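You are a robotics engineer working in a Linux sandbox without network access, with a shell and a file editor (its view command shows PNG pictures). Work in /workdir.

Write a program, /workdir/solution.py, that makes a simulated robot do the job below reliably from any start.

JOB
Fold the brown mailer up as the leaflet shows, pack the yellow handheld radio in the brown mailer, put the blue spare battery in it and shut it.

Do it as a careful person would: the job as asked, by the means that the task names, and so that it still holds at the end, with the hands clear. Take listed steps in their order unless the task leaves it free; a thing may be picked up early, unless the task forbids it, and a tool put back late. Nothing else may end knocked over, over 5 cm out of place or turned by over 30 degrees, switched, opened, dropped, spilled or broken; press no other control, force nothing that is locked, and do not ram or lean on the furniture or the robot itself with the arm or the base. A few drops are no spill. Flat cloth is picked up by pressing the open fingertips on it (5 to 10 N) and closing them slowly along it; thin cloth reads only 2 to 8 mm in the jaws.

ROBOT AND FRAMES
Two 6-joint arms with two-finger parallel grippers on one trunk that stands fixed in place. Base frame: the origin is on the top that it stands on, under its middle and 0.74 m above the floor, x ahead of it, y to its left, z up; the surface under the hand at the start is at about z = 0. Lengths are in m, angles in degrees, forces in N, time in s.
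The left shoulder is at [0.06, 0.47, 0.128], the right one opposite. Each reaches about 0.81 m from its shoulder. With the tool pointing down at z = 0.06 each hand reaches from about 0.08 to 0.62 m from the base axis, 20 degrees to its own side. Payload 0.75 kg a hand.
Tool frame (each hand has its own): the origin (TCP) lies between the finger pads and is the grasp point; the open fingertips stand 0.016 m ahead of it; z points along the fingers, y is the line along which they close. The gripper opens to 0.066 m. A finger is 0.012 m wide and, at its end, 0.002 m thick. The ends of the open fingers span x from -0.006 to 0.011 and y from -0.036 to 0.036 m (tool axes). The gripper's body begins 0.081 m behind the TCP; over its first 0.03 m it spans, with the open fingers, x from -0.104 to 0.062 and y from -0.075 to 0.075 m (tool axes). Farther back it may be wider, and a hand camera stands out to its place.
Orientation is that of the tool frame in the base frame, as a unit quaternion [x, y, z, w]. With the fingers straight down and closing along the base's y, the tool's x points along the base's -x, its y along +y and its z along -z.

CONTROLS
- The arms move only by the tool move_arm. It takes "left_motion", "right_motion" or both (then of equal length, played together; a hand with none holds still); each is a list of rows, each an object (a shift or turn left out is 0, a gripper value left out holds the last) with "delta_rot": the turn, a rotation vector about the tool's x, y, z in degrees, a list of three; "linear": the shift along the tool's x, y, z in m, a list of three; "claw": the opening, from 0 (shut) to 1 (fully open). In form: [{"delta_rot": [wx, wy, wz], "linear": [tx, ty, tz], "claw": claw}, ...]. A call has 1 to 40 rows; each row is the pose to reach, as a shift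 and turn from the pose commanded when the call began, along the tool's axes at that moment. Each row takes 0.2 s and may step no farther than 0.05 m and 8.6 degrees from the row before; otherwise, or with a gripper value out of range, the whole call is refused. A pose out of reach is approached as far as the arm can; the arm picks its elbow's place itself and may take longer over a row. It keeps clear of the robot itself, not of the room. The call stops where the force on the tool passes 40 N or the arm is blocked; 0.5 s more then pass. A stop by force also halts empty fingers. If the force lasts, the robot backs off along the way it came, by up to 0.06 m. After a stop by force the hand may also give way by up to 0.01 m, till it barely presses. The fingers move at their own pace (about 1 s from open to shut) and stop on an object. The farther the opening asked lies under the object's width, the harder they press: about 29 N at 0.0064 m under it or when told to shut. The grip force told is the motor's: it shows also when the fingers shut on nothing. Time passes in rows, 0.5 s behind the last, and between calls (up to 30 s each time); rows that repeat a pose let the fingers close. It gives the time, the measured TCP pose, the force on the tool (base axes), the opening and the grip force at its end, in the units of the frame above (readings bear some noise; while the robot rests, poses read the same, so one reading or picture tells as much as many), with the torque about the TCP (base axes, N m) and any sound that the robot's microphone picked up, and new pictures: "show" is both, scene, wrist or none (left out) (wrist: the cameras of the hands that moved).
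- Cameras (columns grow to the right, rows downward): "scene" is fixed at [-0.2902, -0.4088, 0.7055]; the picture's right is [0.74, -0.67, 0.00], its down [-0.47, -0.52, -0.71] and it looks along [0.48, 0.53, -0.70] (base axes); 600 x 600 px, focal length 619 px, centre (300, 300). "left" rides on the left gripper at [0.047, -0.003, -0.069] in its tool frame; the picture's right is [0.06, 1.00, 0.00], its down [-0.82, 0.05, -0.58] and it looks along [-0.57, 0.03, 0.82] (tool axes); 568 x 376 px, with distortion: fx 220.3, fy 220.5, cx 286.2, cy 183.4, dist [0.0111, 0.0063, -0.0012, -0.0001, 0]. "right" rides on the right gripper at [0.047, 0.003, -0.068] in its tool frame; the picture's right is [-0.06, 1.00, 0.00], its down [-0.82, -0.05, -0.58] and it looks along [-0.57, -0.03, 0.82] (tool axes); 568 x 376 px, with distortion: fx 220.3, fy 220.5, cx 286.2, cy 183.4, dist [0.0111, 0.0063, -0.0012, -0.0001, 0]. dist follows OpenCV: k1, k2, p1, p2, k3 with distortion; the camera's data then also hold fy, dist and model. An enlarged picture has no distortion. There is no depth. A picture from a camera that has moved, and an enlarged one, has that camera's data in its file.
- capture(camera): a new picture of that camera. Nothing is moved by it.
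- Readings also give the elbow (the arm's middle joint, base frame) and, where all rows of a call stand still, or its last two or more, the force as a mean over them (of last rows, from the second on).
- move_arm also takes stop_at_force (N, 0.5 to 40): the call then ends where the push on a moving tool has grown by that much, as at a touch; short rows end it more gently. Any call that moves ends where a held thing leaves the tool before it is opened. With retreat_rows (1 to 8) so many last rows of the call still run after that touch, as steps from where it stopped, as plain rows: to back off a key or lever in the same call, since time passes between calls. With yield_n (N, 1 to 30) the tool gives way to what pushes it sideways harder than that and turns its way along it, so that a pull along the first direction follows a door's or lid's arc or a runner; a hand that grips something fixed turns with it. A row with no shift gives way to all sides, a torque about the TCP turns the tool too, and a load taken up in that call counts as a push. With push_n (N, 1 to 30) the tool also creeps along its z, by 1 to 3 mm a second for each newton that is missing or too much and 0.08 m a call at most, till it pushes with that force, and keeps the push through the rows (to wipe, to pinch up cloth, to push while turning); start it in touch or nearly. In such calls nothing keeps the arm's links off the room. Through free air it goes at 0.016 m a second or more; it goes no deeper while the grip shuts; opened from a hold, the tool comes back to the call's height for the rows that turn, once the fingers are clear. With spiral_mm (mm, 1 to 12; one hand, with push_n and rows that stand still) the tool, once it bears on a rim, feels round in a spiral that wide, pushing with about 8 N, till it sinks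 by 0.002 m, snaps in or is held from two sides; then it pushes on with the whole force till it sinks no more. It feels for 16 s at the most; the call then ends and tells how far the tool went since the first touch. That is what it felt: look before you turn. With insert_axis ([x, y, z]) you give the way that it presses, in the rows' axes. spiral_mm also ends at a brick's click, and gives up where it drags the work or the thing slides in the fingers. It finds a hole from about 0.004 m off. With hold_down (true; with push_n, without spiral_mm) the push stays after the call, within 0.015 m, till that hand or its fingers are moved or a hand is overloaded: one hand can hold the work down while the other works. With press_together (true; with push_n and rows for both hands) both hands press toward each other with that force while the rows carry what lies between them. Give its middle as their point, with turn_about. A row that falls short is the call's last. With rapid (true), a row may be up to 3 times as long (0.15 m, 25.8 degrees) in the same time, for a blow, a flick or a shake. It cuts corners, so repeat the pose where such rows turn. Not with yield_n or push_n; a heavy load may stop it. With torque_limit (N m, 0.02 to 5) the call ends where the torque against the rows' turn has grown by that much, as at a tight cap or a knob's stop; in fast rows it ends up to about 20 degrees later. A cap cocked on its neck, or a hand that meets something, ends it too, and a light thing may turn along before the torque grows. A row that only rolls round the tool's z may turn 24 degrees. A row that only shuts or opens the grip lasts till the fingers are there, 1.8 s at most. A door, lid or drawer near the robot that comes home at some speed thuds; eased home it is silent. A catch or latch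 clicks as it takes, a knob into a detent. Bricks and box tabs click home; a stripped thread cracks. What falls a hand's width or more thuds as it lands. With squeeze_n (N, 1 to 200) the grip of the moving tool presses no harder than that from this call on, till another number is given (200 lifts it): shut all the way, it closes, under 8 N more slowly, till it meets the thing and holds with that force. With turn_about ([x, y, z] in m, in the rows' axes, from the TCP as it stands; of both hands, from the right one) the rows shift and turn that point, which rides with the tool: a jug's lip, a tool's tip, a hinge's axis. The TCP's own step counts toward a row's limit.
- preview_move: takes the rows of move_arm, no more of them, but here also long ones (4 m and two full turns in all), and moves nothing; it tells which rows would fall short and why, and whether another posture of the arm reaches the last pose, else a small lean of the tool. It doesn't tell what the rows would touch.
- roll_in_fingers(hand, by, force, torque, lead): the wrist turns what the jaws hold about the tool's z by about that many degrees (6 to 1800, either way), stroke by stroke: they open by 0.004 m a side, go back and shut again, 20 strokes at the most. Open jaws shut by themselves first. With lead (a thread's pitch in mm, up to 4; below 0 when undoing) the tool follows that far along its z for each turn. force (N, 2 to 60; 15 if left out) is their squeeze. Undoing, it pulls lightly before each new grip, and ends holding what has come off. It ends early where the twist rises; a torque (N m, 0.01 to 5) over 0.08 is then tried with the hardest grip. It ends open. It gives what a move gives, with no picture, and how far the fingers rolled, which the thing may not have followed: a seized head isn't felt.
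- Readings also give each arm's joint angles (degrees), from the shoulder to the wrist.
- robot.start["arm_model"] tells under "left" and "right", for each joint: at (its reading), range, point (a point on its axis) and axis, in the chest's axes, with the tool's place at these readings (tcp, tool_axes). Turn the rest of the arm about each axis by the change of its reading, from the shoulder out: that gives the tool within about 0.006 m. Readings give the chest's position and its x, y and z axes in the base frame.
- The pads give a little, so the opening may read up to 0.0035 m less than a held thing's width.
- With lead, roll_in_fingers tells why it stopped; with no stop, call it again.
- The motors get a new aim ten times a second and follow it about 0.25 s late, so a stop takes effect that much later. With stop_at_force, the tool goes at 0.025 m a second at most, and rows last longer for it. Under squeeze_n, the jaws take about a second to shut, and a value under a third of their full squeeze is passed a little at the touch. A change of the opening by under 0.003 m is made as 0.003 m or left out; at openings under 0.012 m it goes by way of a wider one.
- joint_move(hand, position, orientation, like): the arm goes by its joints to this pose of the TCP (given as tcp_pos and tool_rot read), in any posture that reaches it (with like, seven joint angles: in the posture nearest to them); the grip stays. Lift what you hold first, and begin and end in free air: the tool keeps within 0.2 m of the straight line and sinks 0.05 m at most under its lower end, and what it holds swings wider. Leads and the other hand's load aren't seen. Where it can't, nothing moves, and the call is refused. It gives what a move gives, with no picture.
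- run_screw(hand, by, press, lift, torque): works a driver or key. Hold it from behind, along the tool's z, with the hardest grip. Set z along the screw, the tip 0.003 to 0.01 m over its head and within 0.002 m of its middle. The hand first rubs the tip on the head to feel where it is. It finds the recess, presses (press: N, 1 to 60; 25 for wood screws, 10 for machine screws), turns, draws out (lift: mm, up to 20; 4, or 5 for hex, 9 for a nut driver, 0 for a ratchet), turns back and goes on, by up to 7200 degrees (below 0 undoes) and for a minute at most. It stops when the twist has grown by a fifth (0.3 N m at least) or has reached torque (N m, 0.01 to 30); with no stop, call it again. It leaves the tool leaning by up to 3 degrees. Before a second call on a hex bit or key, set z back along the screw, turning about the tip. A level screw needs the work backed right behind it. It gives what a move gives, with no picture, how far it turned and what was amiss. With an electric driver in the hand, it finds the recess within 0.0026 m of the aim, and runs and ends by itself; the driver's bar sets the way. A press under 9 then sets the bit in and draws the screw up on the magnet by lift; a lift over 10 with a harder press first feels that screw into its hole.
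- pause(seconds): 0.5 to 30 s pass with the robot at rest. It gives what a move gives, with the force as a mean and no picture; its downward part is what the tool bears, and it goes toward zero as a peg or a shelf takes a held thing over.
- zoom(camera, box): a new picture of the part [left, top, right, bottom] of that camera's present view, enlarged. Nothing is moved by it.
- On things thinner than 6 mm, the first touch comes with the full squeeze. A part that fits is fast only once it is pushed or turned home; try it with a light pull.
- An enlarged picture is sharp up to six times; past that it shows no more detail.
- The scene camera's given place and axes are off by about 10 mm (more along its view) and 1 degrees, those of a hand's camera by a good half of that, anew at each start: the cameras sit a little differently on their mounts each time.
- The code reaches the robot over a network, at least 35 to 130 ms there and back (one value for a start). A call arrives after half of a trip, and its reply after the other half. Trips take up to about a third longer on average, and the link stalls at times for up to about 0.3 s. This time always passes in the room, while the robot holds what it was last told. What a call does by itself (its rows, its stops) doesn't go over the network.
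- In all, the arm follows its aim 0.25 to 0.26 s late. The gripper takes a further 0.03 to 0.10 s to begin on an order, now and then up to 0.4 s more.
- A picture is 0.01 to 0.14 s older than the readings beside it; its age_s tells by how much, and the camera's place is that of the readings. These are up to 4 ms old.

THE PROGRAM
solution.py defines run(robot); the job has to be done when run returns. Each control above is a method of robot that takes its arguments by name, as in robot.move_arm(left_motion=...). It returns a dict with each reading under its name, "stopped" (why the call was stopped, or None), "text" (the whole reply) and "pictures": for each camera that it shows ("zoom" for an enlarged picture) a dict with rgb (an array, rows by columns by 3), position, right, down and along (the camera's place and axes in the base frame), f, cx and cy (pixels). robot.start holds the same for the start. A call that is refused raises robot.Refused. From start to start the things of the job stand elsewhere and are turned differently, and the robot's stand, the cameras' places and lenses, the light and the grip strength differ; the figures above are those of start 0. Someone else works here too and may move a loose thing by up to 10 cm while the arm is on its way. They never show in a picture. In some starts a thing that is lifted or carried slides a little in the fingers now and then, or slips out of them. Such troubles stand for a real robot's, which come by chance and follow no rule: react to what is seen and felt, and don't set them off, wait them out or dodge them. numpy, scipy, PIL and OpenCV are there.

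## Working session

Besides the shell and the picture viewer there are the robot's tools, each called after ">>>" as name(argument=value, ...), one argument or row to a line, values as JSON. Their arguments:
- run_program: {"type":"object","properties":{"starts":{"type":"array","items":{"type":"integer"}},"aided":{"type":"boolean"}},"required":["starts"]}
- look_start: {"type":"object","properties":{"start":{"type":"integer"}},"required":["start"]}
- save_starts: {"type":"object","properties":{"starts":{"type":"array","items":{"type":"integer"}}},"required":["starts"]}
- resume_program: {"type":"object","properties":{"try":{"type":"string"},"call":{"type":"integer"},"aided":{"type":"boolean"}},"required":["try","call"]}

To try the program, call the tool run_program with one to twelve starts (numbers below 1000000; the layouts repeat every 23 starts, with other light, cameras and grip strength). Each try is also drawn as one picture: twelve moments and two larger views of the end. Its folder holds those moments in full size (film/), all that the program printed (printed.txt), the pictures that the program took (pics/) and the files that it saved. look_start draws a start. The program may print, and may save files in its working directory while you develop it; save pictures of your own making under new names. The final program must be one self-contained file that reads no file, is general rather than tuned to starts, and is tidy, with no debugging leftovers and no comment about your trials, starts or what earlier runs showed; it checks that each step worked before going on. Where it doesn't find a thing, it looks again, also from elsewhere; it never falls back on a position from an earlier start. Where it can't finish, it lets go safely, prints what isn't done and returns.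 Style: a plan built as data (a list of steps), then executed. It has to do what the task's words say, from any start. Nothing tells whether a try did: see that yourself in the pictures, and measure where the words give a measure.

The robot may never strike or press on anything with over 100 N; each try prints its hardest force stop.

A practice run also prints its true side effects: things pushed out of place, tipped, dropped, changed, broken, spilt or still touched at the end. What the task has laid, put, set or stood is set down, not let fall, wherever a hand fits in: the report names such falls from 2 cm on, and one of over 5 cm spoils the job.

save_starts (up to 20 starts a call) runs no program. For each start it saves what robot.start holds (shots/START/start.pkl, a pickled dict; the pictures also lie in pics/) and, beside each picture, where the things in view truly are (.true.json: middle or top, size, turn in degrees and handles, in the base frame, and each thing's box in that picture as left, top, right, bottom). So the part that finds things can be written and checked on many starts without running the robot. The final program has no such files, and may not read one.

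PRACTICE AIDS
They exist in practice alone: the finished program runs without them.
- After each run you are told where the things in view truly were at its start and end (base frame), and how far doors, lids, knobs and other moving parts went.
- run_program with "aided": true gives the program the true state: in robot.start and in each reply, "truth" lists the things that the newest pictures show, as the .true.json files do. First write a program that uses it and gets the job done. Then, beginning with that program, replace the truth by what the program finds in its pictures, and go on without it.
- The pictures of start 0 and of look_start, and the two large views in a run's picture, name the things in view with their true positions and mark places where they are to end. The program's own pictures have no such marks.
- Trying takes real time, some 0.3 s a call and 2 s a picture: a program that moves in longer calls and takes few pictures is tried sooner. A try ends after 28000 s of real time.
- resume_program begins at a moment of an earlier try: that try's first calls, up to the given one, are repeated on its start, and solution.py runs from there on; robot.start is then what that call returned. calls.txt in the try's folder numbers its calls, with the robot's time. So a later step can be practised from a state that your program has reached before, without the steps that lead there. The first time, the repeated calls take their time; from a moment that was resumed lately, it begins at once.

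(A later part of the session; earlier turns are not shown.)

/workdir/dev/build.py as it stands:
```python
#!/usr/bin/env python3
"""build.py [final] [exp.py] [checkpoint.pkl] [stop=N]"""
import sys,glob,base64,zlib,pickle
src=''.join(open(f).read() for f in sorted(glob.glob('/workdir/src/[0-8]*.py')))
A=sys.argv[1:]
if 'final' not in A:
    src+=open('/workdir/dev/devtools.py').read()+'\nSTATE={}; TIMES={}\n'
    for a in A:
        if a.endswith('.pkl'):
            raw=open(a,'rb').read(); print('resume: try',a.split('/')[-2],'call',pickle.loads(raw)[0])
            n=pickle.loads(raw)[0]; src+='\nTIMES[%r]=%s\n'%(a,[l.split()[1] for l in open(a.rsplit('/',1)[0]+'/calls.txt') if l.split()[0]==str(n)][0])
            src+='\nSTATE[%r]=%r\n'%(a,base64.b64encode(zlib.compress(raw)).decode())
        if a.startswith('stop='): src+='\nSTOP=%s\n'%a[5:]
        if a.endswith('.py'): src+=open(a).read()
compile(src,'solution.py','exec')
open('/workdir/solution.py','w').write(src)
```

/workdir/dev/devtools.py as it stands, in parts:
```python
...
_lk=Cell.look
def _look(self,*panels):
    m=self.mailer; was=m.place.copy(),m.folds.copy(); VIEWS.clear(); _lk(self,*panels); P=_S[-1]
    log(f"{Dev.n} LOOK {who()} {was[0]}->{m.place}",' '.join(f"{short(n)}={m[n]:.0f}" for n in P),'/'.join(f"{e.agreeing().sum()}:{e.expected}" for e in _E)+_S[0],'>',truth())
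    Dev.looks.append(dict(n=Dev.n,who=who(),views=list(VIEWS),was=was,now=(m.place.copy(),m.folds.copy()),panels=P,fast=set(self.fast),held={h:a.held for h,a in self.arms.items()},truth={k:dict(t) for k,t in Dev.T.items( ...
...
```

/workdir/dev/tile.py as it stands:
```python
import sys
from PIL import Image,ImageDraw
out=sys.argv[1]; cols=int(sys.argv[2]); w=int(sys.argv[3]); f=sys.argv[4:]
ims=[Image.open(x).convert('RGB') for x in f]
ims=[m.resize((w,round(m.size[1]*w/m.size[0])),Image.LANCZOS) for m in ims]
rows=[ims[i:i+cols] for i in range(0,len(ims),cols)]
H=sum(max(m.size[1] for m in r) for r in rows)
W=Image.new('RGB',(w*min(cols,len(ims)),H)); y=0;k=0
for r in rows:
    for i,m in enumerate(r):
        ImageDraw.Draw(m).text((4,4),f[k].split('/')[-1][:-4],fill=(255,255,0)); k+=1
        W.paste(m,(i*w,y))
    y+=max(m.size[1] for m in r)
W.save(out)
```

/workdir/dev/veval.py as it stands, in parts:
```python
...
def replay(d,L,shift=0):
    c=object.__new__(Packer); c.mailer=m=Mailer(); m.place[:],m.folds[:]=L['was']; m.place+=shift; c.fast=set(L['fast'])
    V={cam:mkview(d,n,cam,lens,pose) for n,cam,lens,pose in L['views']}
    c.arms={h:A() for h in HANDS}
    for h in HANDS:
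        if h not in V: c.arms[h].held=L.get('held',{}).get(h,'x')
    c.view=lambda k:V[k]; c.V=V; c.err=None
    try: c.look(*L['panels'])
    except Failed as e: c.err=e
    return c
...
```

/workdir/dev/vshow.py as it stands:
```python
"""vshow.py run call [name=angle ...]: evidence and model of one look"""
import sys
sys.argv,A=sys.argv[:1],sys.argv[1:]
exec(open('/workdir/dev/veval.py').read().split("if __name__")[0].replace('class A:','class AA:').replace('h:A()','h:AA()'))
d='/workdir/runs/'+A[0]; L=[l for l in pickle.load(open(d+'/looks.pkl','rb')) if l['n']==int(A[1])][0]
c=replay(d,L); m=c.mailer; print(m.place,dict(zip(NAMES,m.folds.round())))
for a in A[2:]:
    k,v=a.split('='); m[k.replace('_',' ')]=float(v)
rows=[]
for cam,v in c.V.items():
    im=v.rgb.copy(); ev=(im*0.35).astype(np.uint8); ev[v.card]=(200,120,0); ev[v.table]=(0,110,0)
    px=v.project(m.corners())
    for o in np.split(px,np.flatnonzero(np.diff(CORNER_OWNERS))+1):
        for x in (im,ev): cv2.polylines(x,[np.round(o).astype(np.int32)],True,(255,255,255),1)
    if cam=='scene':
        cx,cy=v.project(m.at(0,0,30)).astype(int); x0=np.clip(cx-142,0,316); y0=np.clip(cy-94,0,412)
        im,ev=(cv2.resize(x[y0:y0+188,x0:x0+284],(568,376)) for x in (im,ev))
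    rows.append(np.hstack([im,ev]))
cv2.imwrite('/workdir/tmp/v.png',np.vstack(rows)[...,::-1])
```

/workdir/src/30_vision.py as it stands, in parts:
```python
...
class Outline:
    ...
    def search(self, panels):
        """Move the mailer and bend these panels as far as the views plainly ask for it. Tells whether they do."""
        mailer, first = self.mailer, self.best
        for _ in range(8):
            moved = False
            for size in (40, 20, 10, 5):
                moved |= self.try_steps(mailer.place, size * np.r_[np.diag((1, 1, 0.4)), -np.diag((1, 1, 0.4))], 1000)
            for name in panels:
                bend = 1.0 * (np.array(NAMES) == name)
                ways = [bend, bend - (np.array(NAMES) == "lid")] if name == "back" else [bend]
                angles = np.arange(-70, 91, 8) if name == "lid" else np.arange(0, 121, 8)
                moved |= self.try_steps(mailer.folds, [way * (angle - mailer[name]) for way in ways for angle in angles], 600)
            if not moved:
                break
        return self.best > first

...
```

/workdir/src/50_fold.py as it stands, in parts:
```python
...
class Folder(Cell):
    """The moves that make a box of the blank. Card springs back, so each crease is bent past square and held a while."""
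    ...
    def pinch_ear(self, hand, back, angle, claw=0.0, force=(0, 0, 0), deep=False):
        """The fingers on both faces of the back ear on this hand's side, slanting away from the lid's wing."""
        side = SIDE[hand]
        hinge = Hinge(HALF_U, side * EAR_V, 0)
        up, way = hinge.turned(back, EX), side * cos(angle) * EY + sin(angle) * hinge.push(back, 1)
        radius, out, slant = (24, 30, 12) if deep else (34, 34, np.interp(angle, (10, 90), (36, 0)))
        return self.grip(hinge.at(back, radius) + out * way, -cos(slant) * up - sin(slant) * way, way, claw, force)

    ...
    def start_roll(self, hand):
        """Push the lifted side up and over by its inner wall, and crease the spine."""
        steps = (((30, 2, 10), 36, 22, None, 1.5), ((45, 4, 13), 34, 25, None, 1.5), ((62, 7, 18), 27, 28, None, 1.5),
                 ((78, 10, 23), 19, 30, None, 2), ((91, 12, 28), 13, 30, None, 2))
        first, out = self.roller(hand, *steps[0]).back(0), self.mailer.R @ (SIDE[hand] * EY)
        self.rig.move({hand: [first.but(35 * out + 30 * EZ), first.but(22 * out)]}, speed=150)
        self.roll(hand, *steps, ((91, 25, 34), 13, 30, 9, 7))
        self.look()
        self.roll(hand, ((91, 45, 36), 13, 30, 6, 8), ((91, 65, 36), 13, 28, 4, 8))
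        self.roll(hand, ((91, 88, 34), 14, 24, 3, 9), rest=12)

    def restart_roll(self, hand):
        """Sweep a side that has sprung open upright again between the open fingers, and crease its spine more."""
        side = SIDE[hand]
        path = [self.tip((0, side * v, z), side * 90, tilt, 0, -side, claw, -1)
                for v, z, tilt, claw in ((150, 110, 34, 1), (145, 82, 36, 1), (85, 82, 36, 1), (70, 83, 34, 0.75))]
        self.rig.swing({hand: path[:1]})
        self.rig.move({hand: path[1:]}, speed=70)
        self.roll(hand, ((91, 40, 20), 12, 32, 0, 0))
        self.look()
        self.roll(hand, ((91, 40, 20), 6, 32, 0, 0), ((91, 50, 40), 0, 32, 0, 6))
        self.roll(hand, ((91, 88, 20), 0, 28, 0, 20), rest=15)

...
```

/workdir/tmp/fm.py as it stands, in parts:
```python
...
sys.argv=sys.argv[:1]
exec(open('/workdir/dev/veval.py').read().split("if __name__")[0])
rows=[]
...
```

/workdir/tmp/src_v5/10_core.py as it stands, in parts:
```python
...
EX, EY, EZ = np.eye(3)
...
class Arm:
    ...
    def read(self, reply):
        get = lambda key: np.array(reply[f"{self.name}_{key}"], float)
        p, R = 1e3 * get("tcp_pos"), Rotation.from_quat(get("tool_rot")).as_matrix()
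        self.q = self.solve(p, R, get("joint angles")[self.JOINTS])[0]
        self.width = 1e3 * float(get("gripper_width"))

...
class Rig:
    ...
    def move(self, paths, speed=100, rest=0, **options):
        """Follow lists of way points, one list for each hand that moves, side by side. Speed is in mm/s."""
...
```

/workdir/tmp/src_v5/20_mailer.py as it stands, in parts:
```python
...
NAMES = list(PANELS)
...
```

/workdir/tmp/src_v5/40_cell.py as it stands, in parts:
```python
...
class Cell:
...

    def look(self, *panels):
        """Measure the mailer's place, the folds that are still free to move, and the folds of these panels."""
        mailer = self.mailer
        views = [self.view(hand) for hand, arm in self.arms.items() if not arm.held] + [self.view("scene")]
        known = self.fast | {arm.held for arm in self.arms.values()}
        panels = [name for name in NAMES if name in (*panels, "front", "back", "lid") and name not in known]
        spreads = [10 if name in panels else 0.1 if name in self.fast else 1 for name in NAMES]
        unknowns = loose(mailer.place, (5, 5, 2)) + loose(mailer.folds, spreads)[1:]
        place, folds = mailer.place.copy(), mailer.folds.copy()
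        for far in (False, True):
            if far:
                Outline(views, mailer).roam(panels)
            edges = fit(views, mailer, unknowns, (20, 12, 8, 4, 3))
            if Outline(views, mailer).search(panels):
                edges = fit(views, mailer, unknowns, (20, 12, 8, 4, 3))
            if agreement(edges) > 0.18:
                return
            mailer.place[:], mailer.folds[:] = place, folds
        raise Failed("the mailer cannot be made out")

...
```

```bash
cd /workdir && python3 dev/vshow.py 066_start15 204 >/dev/null && cp tmp/v.png tmp/v1.png && python3 dev/vshow.py 066_start15 216 > /dev/null && python3 dev/tile.py tmp/v.png 2 800 tmp/v1.png tmp/v.png
```

```text
(no output)
```

View /workdir/tmp/v.png

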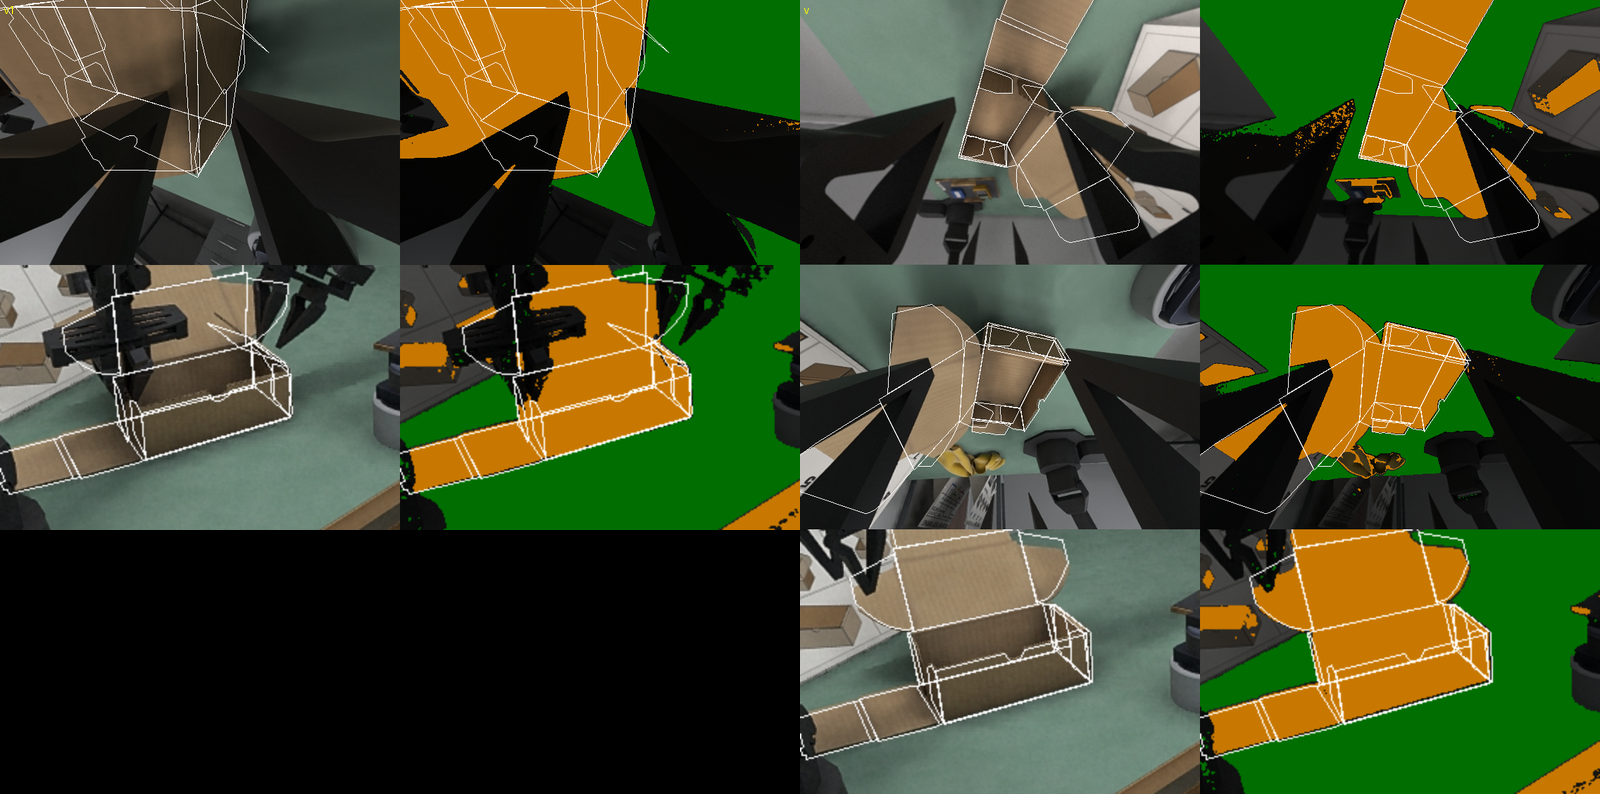

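```bash
cd /workdir && python3 - <<'EOF'
p='/workdir/src/40_cell.py'; s=open(p).read()
s=s.replace('''    def look(self, *panels):
        """Measure the mailer's place, the folds that are still free to move, and the folds of these panels."""''','''    def look(self, *panels, also=("front", "back", "lid")):
        """Measure the mailer's place and the folds of these panels, unless they are held or fast."""''')
s=s.replace('''name in (*panels, "front", "back", "lid")''','''name in panels + also''')
open(p,'w').write(s)
p='/workdir/src/30_vision.py'; s=open(p).read()
s=s.replace('''ways = [bend, bend - (np.array(NAMES) == "lid")] if name == "back" else [bend]''','''ways = [bend - along * (np.array(NAMES) == "lid") for along in range(3 if name == "back" else 1)]''')
open(p,'w').write(s)
p='/workdir/src/50_fold.py'; s=open(p).read()
s=s.replace('''((91, 25, 34), 13, 30, 9, 7))
        self.look()''','''((91, 25, 34), 13, 30, 9, 7))
        self.look(also=())''')
s=s.replace('''12, 32, 0, 0))
        self.look()''','''12, 32, 0, 0))
        self.look(also=())''')
open(p,'w').write(s)
p='/workdir/dev/devtools.py'; s=open(p).read()
s=s.replace("def _look(self,*panels):","def _look(self,*panels,**k):").replace("_lk(self,*panels);","_lk(self,*panels,**k);")
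open(p,'w').write(s)
p='/workdir/dev/veval.py'; s=open(p).read()
s=s.replace("c.look(*L['panels'])","c.look(*L['panels'],also=())")
open(p,'w').write(s)
EOF
cat > dev/e51.py <<'EOF'

_st=Folder.steady; _n=[0]
def steady(self,hand):
    _st(self,hand); _n[0]+=1
    if _n[0]==1: self.rig.move({hand:[self.pinch_ear(hand,92,90,force=-8*EZ,deep=True)]},speed=50,rest=1)
Folder.steady=steady
EOF
python3 dev/build.py dev/e51.py runs/064_start8/ck_10.pkl runs/064_start15/ck_10.pkl stop=12
```

```text
resume: try 064_start8 call 212
resume: try 064_start15 call 193
```

>>> resume_program(
  try="064_start8",
  call=212,
  aided=true,
)

```text
start 8: the program ran to its end; ended at 409 s after 33 calls; force stops 0; side effects: none; picture: runs/067_start8/film.png
truly, at the start (base frame, m): brown mailer middle [0.142, 0.056, 0.002], turned -75.0 degrees; yellow handheld radio middle [0.213, -0.263, 0.021], turned -81.0 degrees; brown mailer inside top [0.146, 0.058, 0.003], turned -75.0 degrees; blue spare battery middle [0.112, -0.27, 0.019], turned -88.0 degrees; duster middle [0.352, 0.551, 0.018], its own corners [[0.282, 0.526, 0.001], [0.23, 0.578, 0.007], [0.5, 0.556, 0.001], [0.378, 0.436, 0.001]], 28% lying open; black job board middle [0.157, -0.265, 0.012], turned -84.0 degrees; brown mailer left lid wing middle [0.28, 0.202, 0.002], turned to 0.0 degrees (shut 90.0, open 0.0); brown mailer right inner wall middle [0.193, -0.131, 0.002], turned to 0.0 degrees (shut 90.0, open 0.0); brown mailer tuck flap middle [0.385, 0.123, 0.002], turned to -0.0 degrees (shut 90.0, open 0.0); brown mailer left back ear middle [0.194, 0.186, 0.002], turned to 0.0 degrees (shut 90.0, open 0.0); brown mailer right wall top middle [0.184, -0.097, 0.002], turned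 to 0.0 degrees (shut 90.0, open 0.0)
truly, at the end (base frame, m): brown mailer middle [0.218, 0.142, 0.002], turned -102.0 degrees; yellow handheld radio middle [0.213, -0.263, 0.021], turned -81.0 degrees; brown mailer inside top [0.222, 0.141, 0.003], turned -102.0 degrees; blue spare battery middle [0.112, -0.27, 0.019], turned -88.0 degrees; brown mailer right lid wing middle [0.288, 0.021, 0.1], turned to -0.1 degrees (shut 90.0, open 0.0); brown mailer right wall top middle [0.2, 0.056, 0.067], turned to 88.8 degrees (shut 90.0, open 0.0); brown mailer left lid wing middle [0.331, 0.224, 0.1], turned to 0.2 degrees (shut 90.0, open 0.0); brown mailer left front ear middle [0.206, 0.235, 0.033], turned to 86.3 degrees (shut 90.0, open 0.0); brown mailer right outer wall middle [0.199, 0.053, 0.034], turned to 89.6 degrees (shut 90.0, open 0.0); brown mailer left back ear middle [0.265, 0.223, 0.032], turned to 85.9 degrees (shut 90.0, open 0.0); brown mailer right inner wall middle [0.2, 0.06, 0.035], turned to 90.6 degrees (shut 90.0, open 0.0); brown mailer right front ear middle [0.169, 0.063, 0.033], turned to 89.5 degrees (shut 90.0, open 0.0); brown mailer left wall top middle [0.251, 0.298, 0.002], turned to -0.0 degrees (shut 90.0, open 0.0); brown mailer left outer wall middle [0.244, 0.263, 0.002], turned to 0.1 degrees (shut 90.0, open 0.0); brown mailer left inner wall middle [0.258, 0.332, 0.002], turned to -0.0 degrees (shut 90.0, open 0.0); brown mailer lid middle [0.309, 0.122, 0.1], turned to -52.0 degrees (shut 90.0, open 0.0)
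truly, parts that move: brown mailer left lid wing turns from 90 (shut) to 0 (open) degrees: 0 at the start, 0 to 0.2 on the way, 0.2 at the end; brown mailer right inner wall turns from 90 (shut) to 0 (open) degrees: 0 at the start, 0 to 110.8 on the way, 90.6 at the end; brown mailer tuck flap turns from 90 (shut) to 0 (open) degrees: -0 at the start, -0 to 0.8 on the way, 0.8 at the end; brown mailer left back ear turns from 90 (shut) to 0 (open) degrees: 0 at the start, 0 to 90.8 on the way, 85.9 at the end; brown mailer right wall top turns from 90 (shut) to 0 (open) degrees: 0 at the start, 0 to 98.1 on the way, 88.8 at the end; brown mailer left front ear turns from 90 (shut) to 0 (open) degrees: 86.5 at the start, 86.3 to 86.5 on the way, 86.3 at the end; brown mailer front wall turns from 90 (shut) to 0 (open) degrees: 85.9 at the start, 85.9 to 88 on the way, 88 at the end; brown mailer back wall turns from 90 (shut) to 0 (open) degrees: 69.8 at the start, 69.8 to 92.1 on the way, 91.1 at the end
LEFT 11
```

>>> resume_program(
  try="064_start15",
  call=193,
  aided=true,
)

```text
start 15: the program ran to its end; ended at 476 s after 111 calls; force stops 4, the hardest at 41 N; side effects: parcel left back ear is still touched; parcel right roll is still touched; picture: runs/068_start15/film.png
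truly, at the start (base frame, m): brown mailer middle [0.162, 0.095, 0.002], turned -56.0 degrees; yellow handheld radio middle [0.173, -0.256, 0.021], turned -78.0 degrees; brown mailer inside top [0.165, 0.097, 0.003], turned -56.0 degrees; blue spare battery middle [0.073, -0.27, 0.019], turned -85.0 degrees; brown mailer right lid wing middle [0.362, 0.105, 0.002], turned to 0.0 degrees (shut 90.0, open 0.0); brown mailer right back ear middle [0.295, 0.05, 0.002], turned to 0.0 degrees (shut 90.0, open 0.0); brown mailer right outer wall middle [0.231, -0.008, 0.002], turned to -0.0 degrees (shut 90.0, open 0.0); brown mailer right wall top middle [0.251, -0.037, 0.002], turned to 0.0 degrees (shut 90.0, open 0.0); mailer leaflet middle [0.549, 0.144, 0.133], turned -73.0 degrees; brown mailer lid middle [0.304, 0.191, 0.002], turned to -0.0 degrees (shut 90.0, open 0.0); brown mailer right inner wall middle [0.271, -0.067, 0.002], turned to 0.0 degrees (shut 90.0, open 0.0); brown mailer back wall middle [0.234, 0.143, 0.002], turned to -0.0 degrees (shut 90.0, open 0.0); brown mailer tuck flap middle [0.371, 0.236, 0.002], turned to -0.0 degrees (shut 90.0, open 0.0); brown mailer right front ear middle [0.153, -0.045, 0.002], turned to -0.0 degrees (shut 90.0, open 0.0); brown mailer left lid wing middle [0.246, 0.276, 0.002], turned to 0.0 degrees (shut 90.0, open 0.0); brown mailer left back ear middle [0.17, 0.235, 0.002], turned to 0.0 degrees (shut 90.0, open 0.0)
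truly, at the end (base frame, m): brown mailer middle [0.216, 0.142, 0.002], turned -100.0 degrees; yellow handheld radio middle [0.173, -0.256, 0.021], turned -78.0 degrees; brown mailer inside top [0.22, 0.142, 0.003], turned -100.0 degrees; blue spare battery middle [0.073, -0.27, 0.019], turned -85.0 degrees; brown mailer left back ear middle [0.262, 0.223, 0.034], turned to 89.5 degrees (shut 90.0, open 0.0); brown mailer right inner wall middle [0.207, 0.091, 0.072], turned to 8.6 degrees (shut 90.0, open 0.0); brown mailer right wall top middle [0.201, 0.057, 0.068], turned to 73.3 degrees (shut 90.0, open 0.0); brown mailer left front ear middle [0.199, 0.236, 0.035], turned to 86.1 degrees (shut 90.0, open 0.0); brown mailer left outer wall middle [0.237, 0.264, 0.002], turned to 0.2 degrees (shut 90.0, open 0.0); brown mailer right outer wall middle [0.2, 0.053, 0.034], turned to 90.8 degrees (shut 90.0, open 0.0); brown mailer right back ear middle [0.233, 0.057, 0.034], turned to 105.5 degrees (shut 90.0, open 0.0); brown mailer right front ear middle [0.169, 0.065, 0.035], turned to 97.9 degrees (shut 90.0, open 0.0); brown mailer left wall top middle [0.243, 0.299, 0.002], turned to -0.0 degrees (shut 90.0, open 0.0); brown mailer back wall middle [0.27, 0.133, 0.034], turned to 87.6 degrees (shut 90.0, open 0.0); brown mailer left lid wing middle [0.331, 0.227, 0.098], turned to 0.1 degrees (shut 90.0, open 0.0); brown mailer right lid wing middle [0.295, 0.023, 0.098], turned to 0.6 degrees (shut 90.0, open 0.0)
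truly, parts that move: brown mailer right lid wing turns from 90 (shut) to 0 (open) degrees: 0 at the start, 0 to 0.7 on the way, 0.6 at the end; brown mailer right back ear turns from 90 (shut) to 0 (open) degrees: 0 at the start, 0 to 106.1 on the way, 105.5 at the end; brown mailer right outer wall turns from 90 (shut) to 0 (open) degrees: -0 at the start, -0 to 90.9 on the way, 90.8 at the end; brown mailer right wall top turns from 90 (shut) to 0 (open) degrees: 0 at the start, 0 to 92.6 on the way, 73.3 at the end; brown mailer lid turns from 90 (shut) to 0 (open) degrees: -0 at the start, -51.2 to -0 on the way, -51.2 at the end; brown mailer right inner wall turns from 90 (shut) to 0 (open) degrees: 0 at the start, 0 to 22.2 on the way, 8.6 at the end; brown mailer back wall turns from 90 (shut) to 0 (open) degrees: -0 at the start, -0 to 92.6 on the way, 87.6 at the end; brown mailer tuck flap turns from 90 (shut) to 0 (open) degrees: -0 at the start, -0 to 0.7 on the way, 0.6 at the end
Trouble with the step 'roll the right side over': a move was stopped: stopped in row 6 (right hand): the force on the tool passed its limit at 41 N (the readings are from after the stop); the commanded pose is now the measured one.
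Trouble with the step 'roll the right side over': a move was stopped: stopped in row 6 (right hand): the force on the tool passed its limit at 40 N (the readings are from after the stop); the commanded pose is now the measured one.
Trouble with the step 'roll the right side over': a move was stopped: stopped in row 7 (right hand): the force on the tool passed its limit at 40 N (the readings are from after the stop); the commanded pose is now the measured one.
Trouble with the step 'roll the right side over': a move was stopped: stopped in row 6 (right hand): the force on the tool passed its limit at 40 N (the readings are from after the stop); the commanded pose is now the measured one.
LEFT 13
```

```bash
cd /workdir && for d in runs/067* runs/068*; do echo "--- $d"; grep -v 'take<\|bear_down\|retire\|withdraw\|recover~' $d/log.txt | cut -c1-170 | head -44; done
```

```text
--- runs/067_start8
restored runs/064_start8/ck_10.pkl
== 10 roll the right side over call 212 t 0 > 
219 steady<steady l[24,89,25]e[-1,1,-1]F[4,-3,1]w2 > back=88
220 steady<roll_side l[23,89,23]e[0,1,-1]F[3,0,6]w2 > back=92 mai[221,139,2,-10,0]
221 start_roll<roll_side r[1,-225,50]e[1,-3,-1]F[0,0,2]w0 > Router=19
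222 roll<start_roll r[-3,-75,83]e[-3,2,2]F[0,5,5]w28 > mai[219,141,2,-11,0] Rbe=90 Rinner=31 Router=90 Rtop=27
224 LOOK start_roll<roll_side [221. 137. -12.]->[221. 140. -12.]  51:115/337:500 > 
225 roll<start_roll r[-2,-74,64]e[-2,-4,-5]F[0,-4,8]w28 > Rinner=37 Router=88 Rtop=83
226 roll<start_roll r[-2,-76,53]e[-2,-5,-8]F[1,-1,4]w28 > Rfe=89 Rinner=49 Rtop=98
227 roll<roll_side r[0,-62,11]e[0,-1,-1]F[0,-7,1]w30 > Rinner=63
228 roll_side r[-2,-88,14]e[-2,0,-4]F[2,9,-3]w8 > Lbe=91 Rinner=111 Router=90 Rtop=69
   !! 229 ['heard: click, click']
229 roll_side r[-2,-88,9]e[-2,0,3]F[-1,-3,18]w9 > Rinner=99 Rtop=81
230 roll_side r[-2,-90,5]e[-2,-2,-1]F[-1,-9,4]w19 > front=88
231 roll_side r[-1,-87,98]e[-1,1,3]F[0,4,-1]w33 > mai[218,143,2,-12,0]
236 LOOK rolled [221. 140. -12.]->[220. 140. -12.] front=86 back=91 lid=-52 Router=90 Rtop=87 Rinner=96 220:332/232:364/326:543 > 
== 11 lock the right side call 236 t 400 > 
237 lock_side~ r[2,-85,79]e[2,1,1]F[0,0,2]w53 > 
240 lock_side r[-3,-87,70]e[-3,-1,1]F[1,4,26]w53 > Rinner=91 Rtop=90
241 lock_side r[-3,-88,96]e[-3,-2,1]F[0,0,-3]w53 > 
245 LOOK rolled<locked [220. 140. -12.]->[220. 140. -12.] front=86 back=91 lid=-52 Router=90 Rtop=88 Rinner=95 220:331/238:364/328:537 > 
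== 12 lift the left side call 245 t 409 > 
== end call 245 t 408.6 back=91 bat[112,-270,19,-88,0] mai[218,142,2,-12,0] front=88 Lbe=86 Lfe=86 lid=-52 Rbe=90 Rfe=90 Rinner=91 Router=90 Rtop=89 tuck=1 rad[213,-263,2
## LEFT 11
--- runs/068_start15
restored runs/064_start15/ck_10.pkl
== 10 roll the right side over call 193 t 0 > 
200 steady<steady l[24,87,26]e[-1,0,-1]F[3,-2,1]w2 > back=88 mai[218,134,2,-10,0]
201 steady<roll_side l[22,88,24]e[-1,0,-1]F[2,-2,6]w2 > back=92
202 start_roll<roll_side r[0,-223,51]e[0,-1,-1]F[0,0,2]w0 > 
203 roll<start_roll r[0,-76,82]e[0,1,1]F[1,2,5]w28 > mai[218,136,2,-11,0] Rbe=90 Rinner=20 Router=90 Rtop=34
205 LOOK start_roll<roll_side [221. 138. -12.]->[222. 140. -11.]  28:90/148:384 > 
206 roll<start_roll r[-1,-73,71]e[-1,-3,2]F[-2,-10,14]w28 > Rtop=72
207 roll<start_roll r[-1,-73,71]e[-1,-3,10]F[-1,-15,19]w27 > 
   !! 208 ['stopped in row 6 (right hand): the force on the tool passed its limit at 41 N (the readings are from after the stop); the commanded pose is now the me']
208 roll<roll_side r[1,-50,69]e[1,12,58]F[1,5,2]w47 > mai[221,145,2,-12,0] Lbe=92 Rinner=22 Rtop=69
## Trouble with the step 'roll the right side over': a move was stopped: stopped in row 6 (right hand): the force on the tool passed its limit at 41 N (the readings are f
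218 LOOK recover [222. 140. -11.]->[223. 146. -12.] front=83 back=73 lid=-51 153:338/172:349/232:460 > 
222 LOOK rolled [223. 146. -12.]->[223. 146. -12.] front=84 back=72 lid=-51 Router=53 Rtop=-1 Rinner=48 212:373/242:382/293:459 OUTLINE+14690 > 
229 steady<steady l[24,87,26]e[-1,0,-1]F[3,-2,2]w2 > back=87
230 restart_roll<roll_side~ r[1,-150,110]e[1,0,0]F[1,5,0]w66 > 
231 restart_roll<roll_side r[1,-71,81]e[1,-1,-2]F[0,-6,2]w50 > Rbe=90 Rinner=11 Router=90 Rtop=51
232 roll<restart_roll r[0,-76,79]e[0,0,0]F[0,-7,1]w18 > 
234 LOOK restart_roll<roll_side [224. 147. -12.]->[225. 149. -11.]  32:92/141:380 > 
235 roll<restart_roll r[-2,-82,76]e[-2,3,3]F[-2,1,12]w7 > Rinner=9 Rtop=60
236 roll<restart_roll r[-2,-80,75]e[-2,2,6]F[-1,-6,25]w8 > Rtop=93
   !! 237 ['stopped in row 6 (right hand): the force on the tool passed its limit at 40 N (the readings are from after the stop); the commanded pose is now the me']
237 roll<roll_side r[-2,-50,82]e[-2,12,70]F[-1,-1,5]w41 > mai[221,147,2,-12,0] Rbe=98 Rtop=79
## Trouble with the step 'roll the right side over': a move was stopped: stopped in row 6 (right hand): the force on the tool passed its limit at 40 N (the readings are f
247 LOOK recover [225. 149. -11.]->[224. 149. -11.] front=83 back=73 lid=-51 162:363/155:343/215:436 > 
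251 LOOK rolled [224. 149. -11.]->[224. 150. -11.] front=84 back=72 lid=-50 Router=54 Rtop=-3 Rinner=63 199:372/237:378/264:436 OUTLINE+11750 > 
258 lean_front<hold_front l[-57,51,31]e[-1,1,-2]F[-2,1,10]w2 > front=86
259 slide<bring l[-57,51,30]e[-1,1,-2]F[0,3,10]w2 > back=69 mai[215,135,2,-11,0]
260 release<take l[-62,79,111]e[0,0,-1]F[-1,0,-2]w23 > 
267 steady<steady l[24,88,25]e[-1,1,-2]F[4,-2,-1]w2 > back=87
268 restart_roll<roll_side~ r[1,-150,110]e[1,0,0]F[2,4,-1]w66 > 
269 restart_roll<roll_side r[1,-72,83]e[1,-2,0]F[1,-6,0]w50 > Rbe=88 Rinner=11 Router=79 Rtop=67
270 roll<restart_roll r[0,-77,78]e[0,-1,-1]F[-1,-7,0]w18 > Router=87 Rtop=57
272 LOOK restart_roll<roll_side [219. 137. -10.]->[219. 136.  -9.]  14:92/176:373 > 
273 roll<restart_roll r[-2,-83,76]e[-2,2,2]F[0,3,8]w9 > mai[215,137,2,-10,0] Rinner=9
274 roll<restart_roll r[-2,-81,75]e[-2,1,6]F[-1,-6,27]w9 > Rtop=82
   !! 275 ['stopped in row 7 (right hand): the force on the tool passed its limit at 40 N (the readings are from after the stop); the commanded pose is now the me']
275 roll<roll_side r[-2,-45,81]e[-2,16,69]F[0,4,4]w42 > mai[216,140,2,-10,0] Rbe=90 Router=90 Rtop=67
## Trouble with the step 'roll the right side over': a move was stopped: stopped in row 7 (right hand): the force on the tool passed its limit at 40 N (the readings are f
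285 LOOK recover [219. 136.  -9.]->[218. 141. -10.] front=83 back=73 lid=-52 162:363/148:323/240:458 > 
289 LOOK rolled [218. 141. -10.]->[218. 141. -10.] front=85 back=72 lid=-51 Router=54 Rtop=2 Rinner=59 220:374/193:363/300:457 OUTLINE+13937 > 
296 steady<steady l[25,88,25]e[0,1,-2]F[3,-2,1]w2 > back=88
297 restart_roll<roll_side~ r[0,-149,110]e[0,1,0]F[0,4,-2]w66 > 
298 restart_roll<roll_side r[0,-71,83]e[0,-1,0]F[0,-6,1]w49 > Rbe=88 Rinner=11 Router=80 Rtop=67
```

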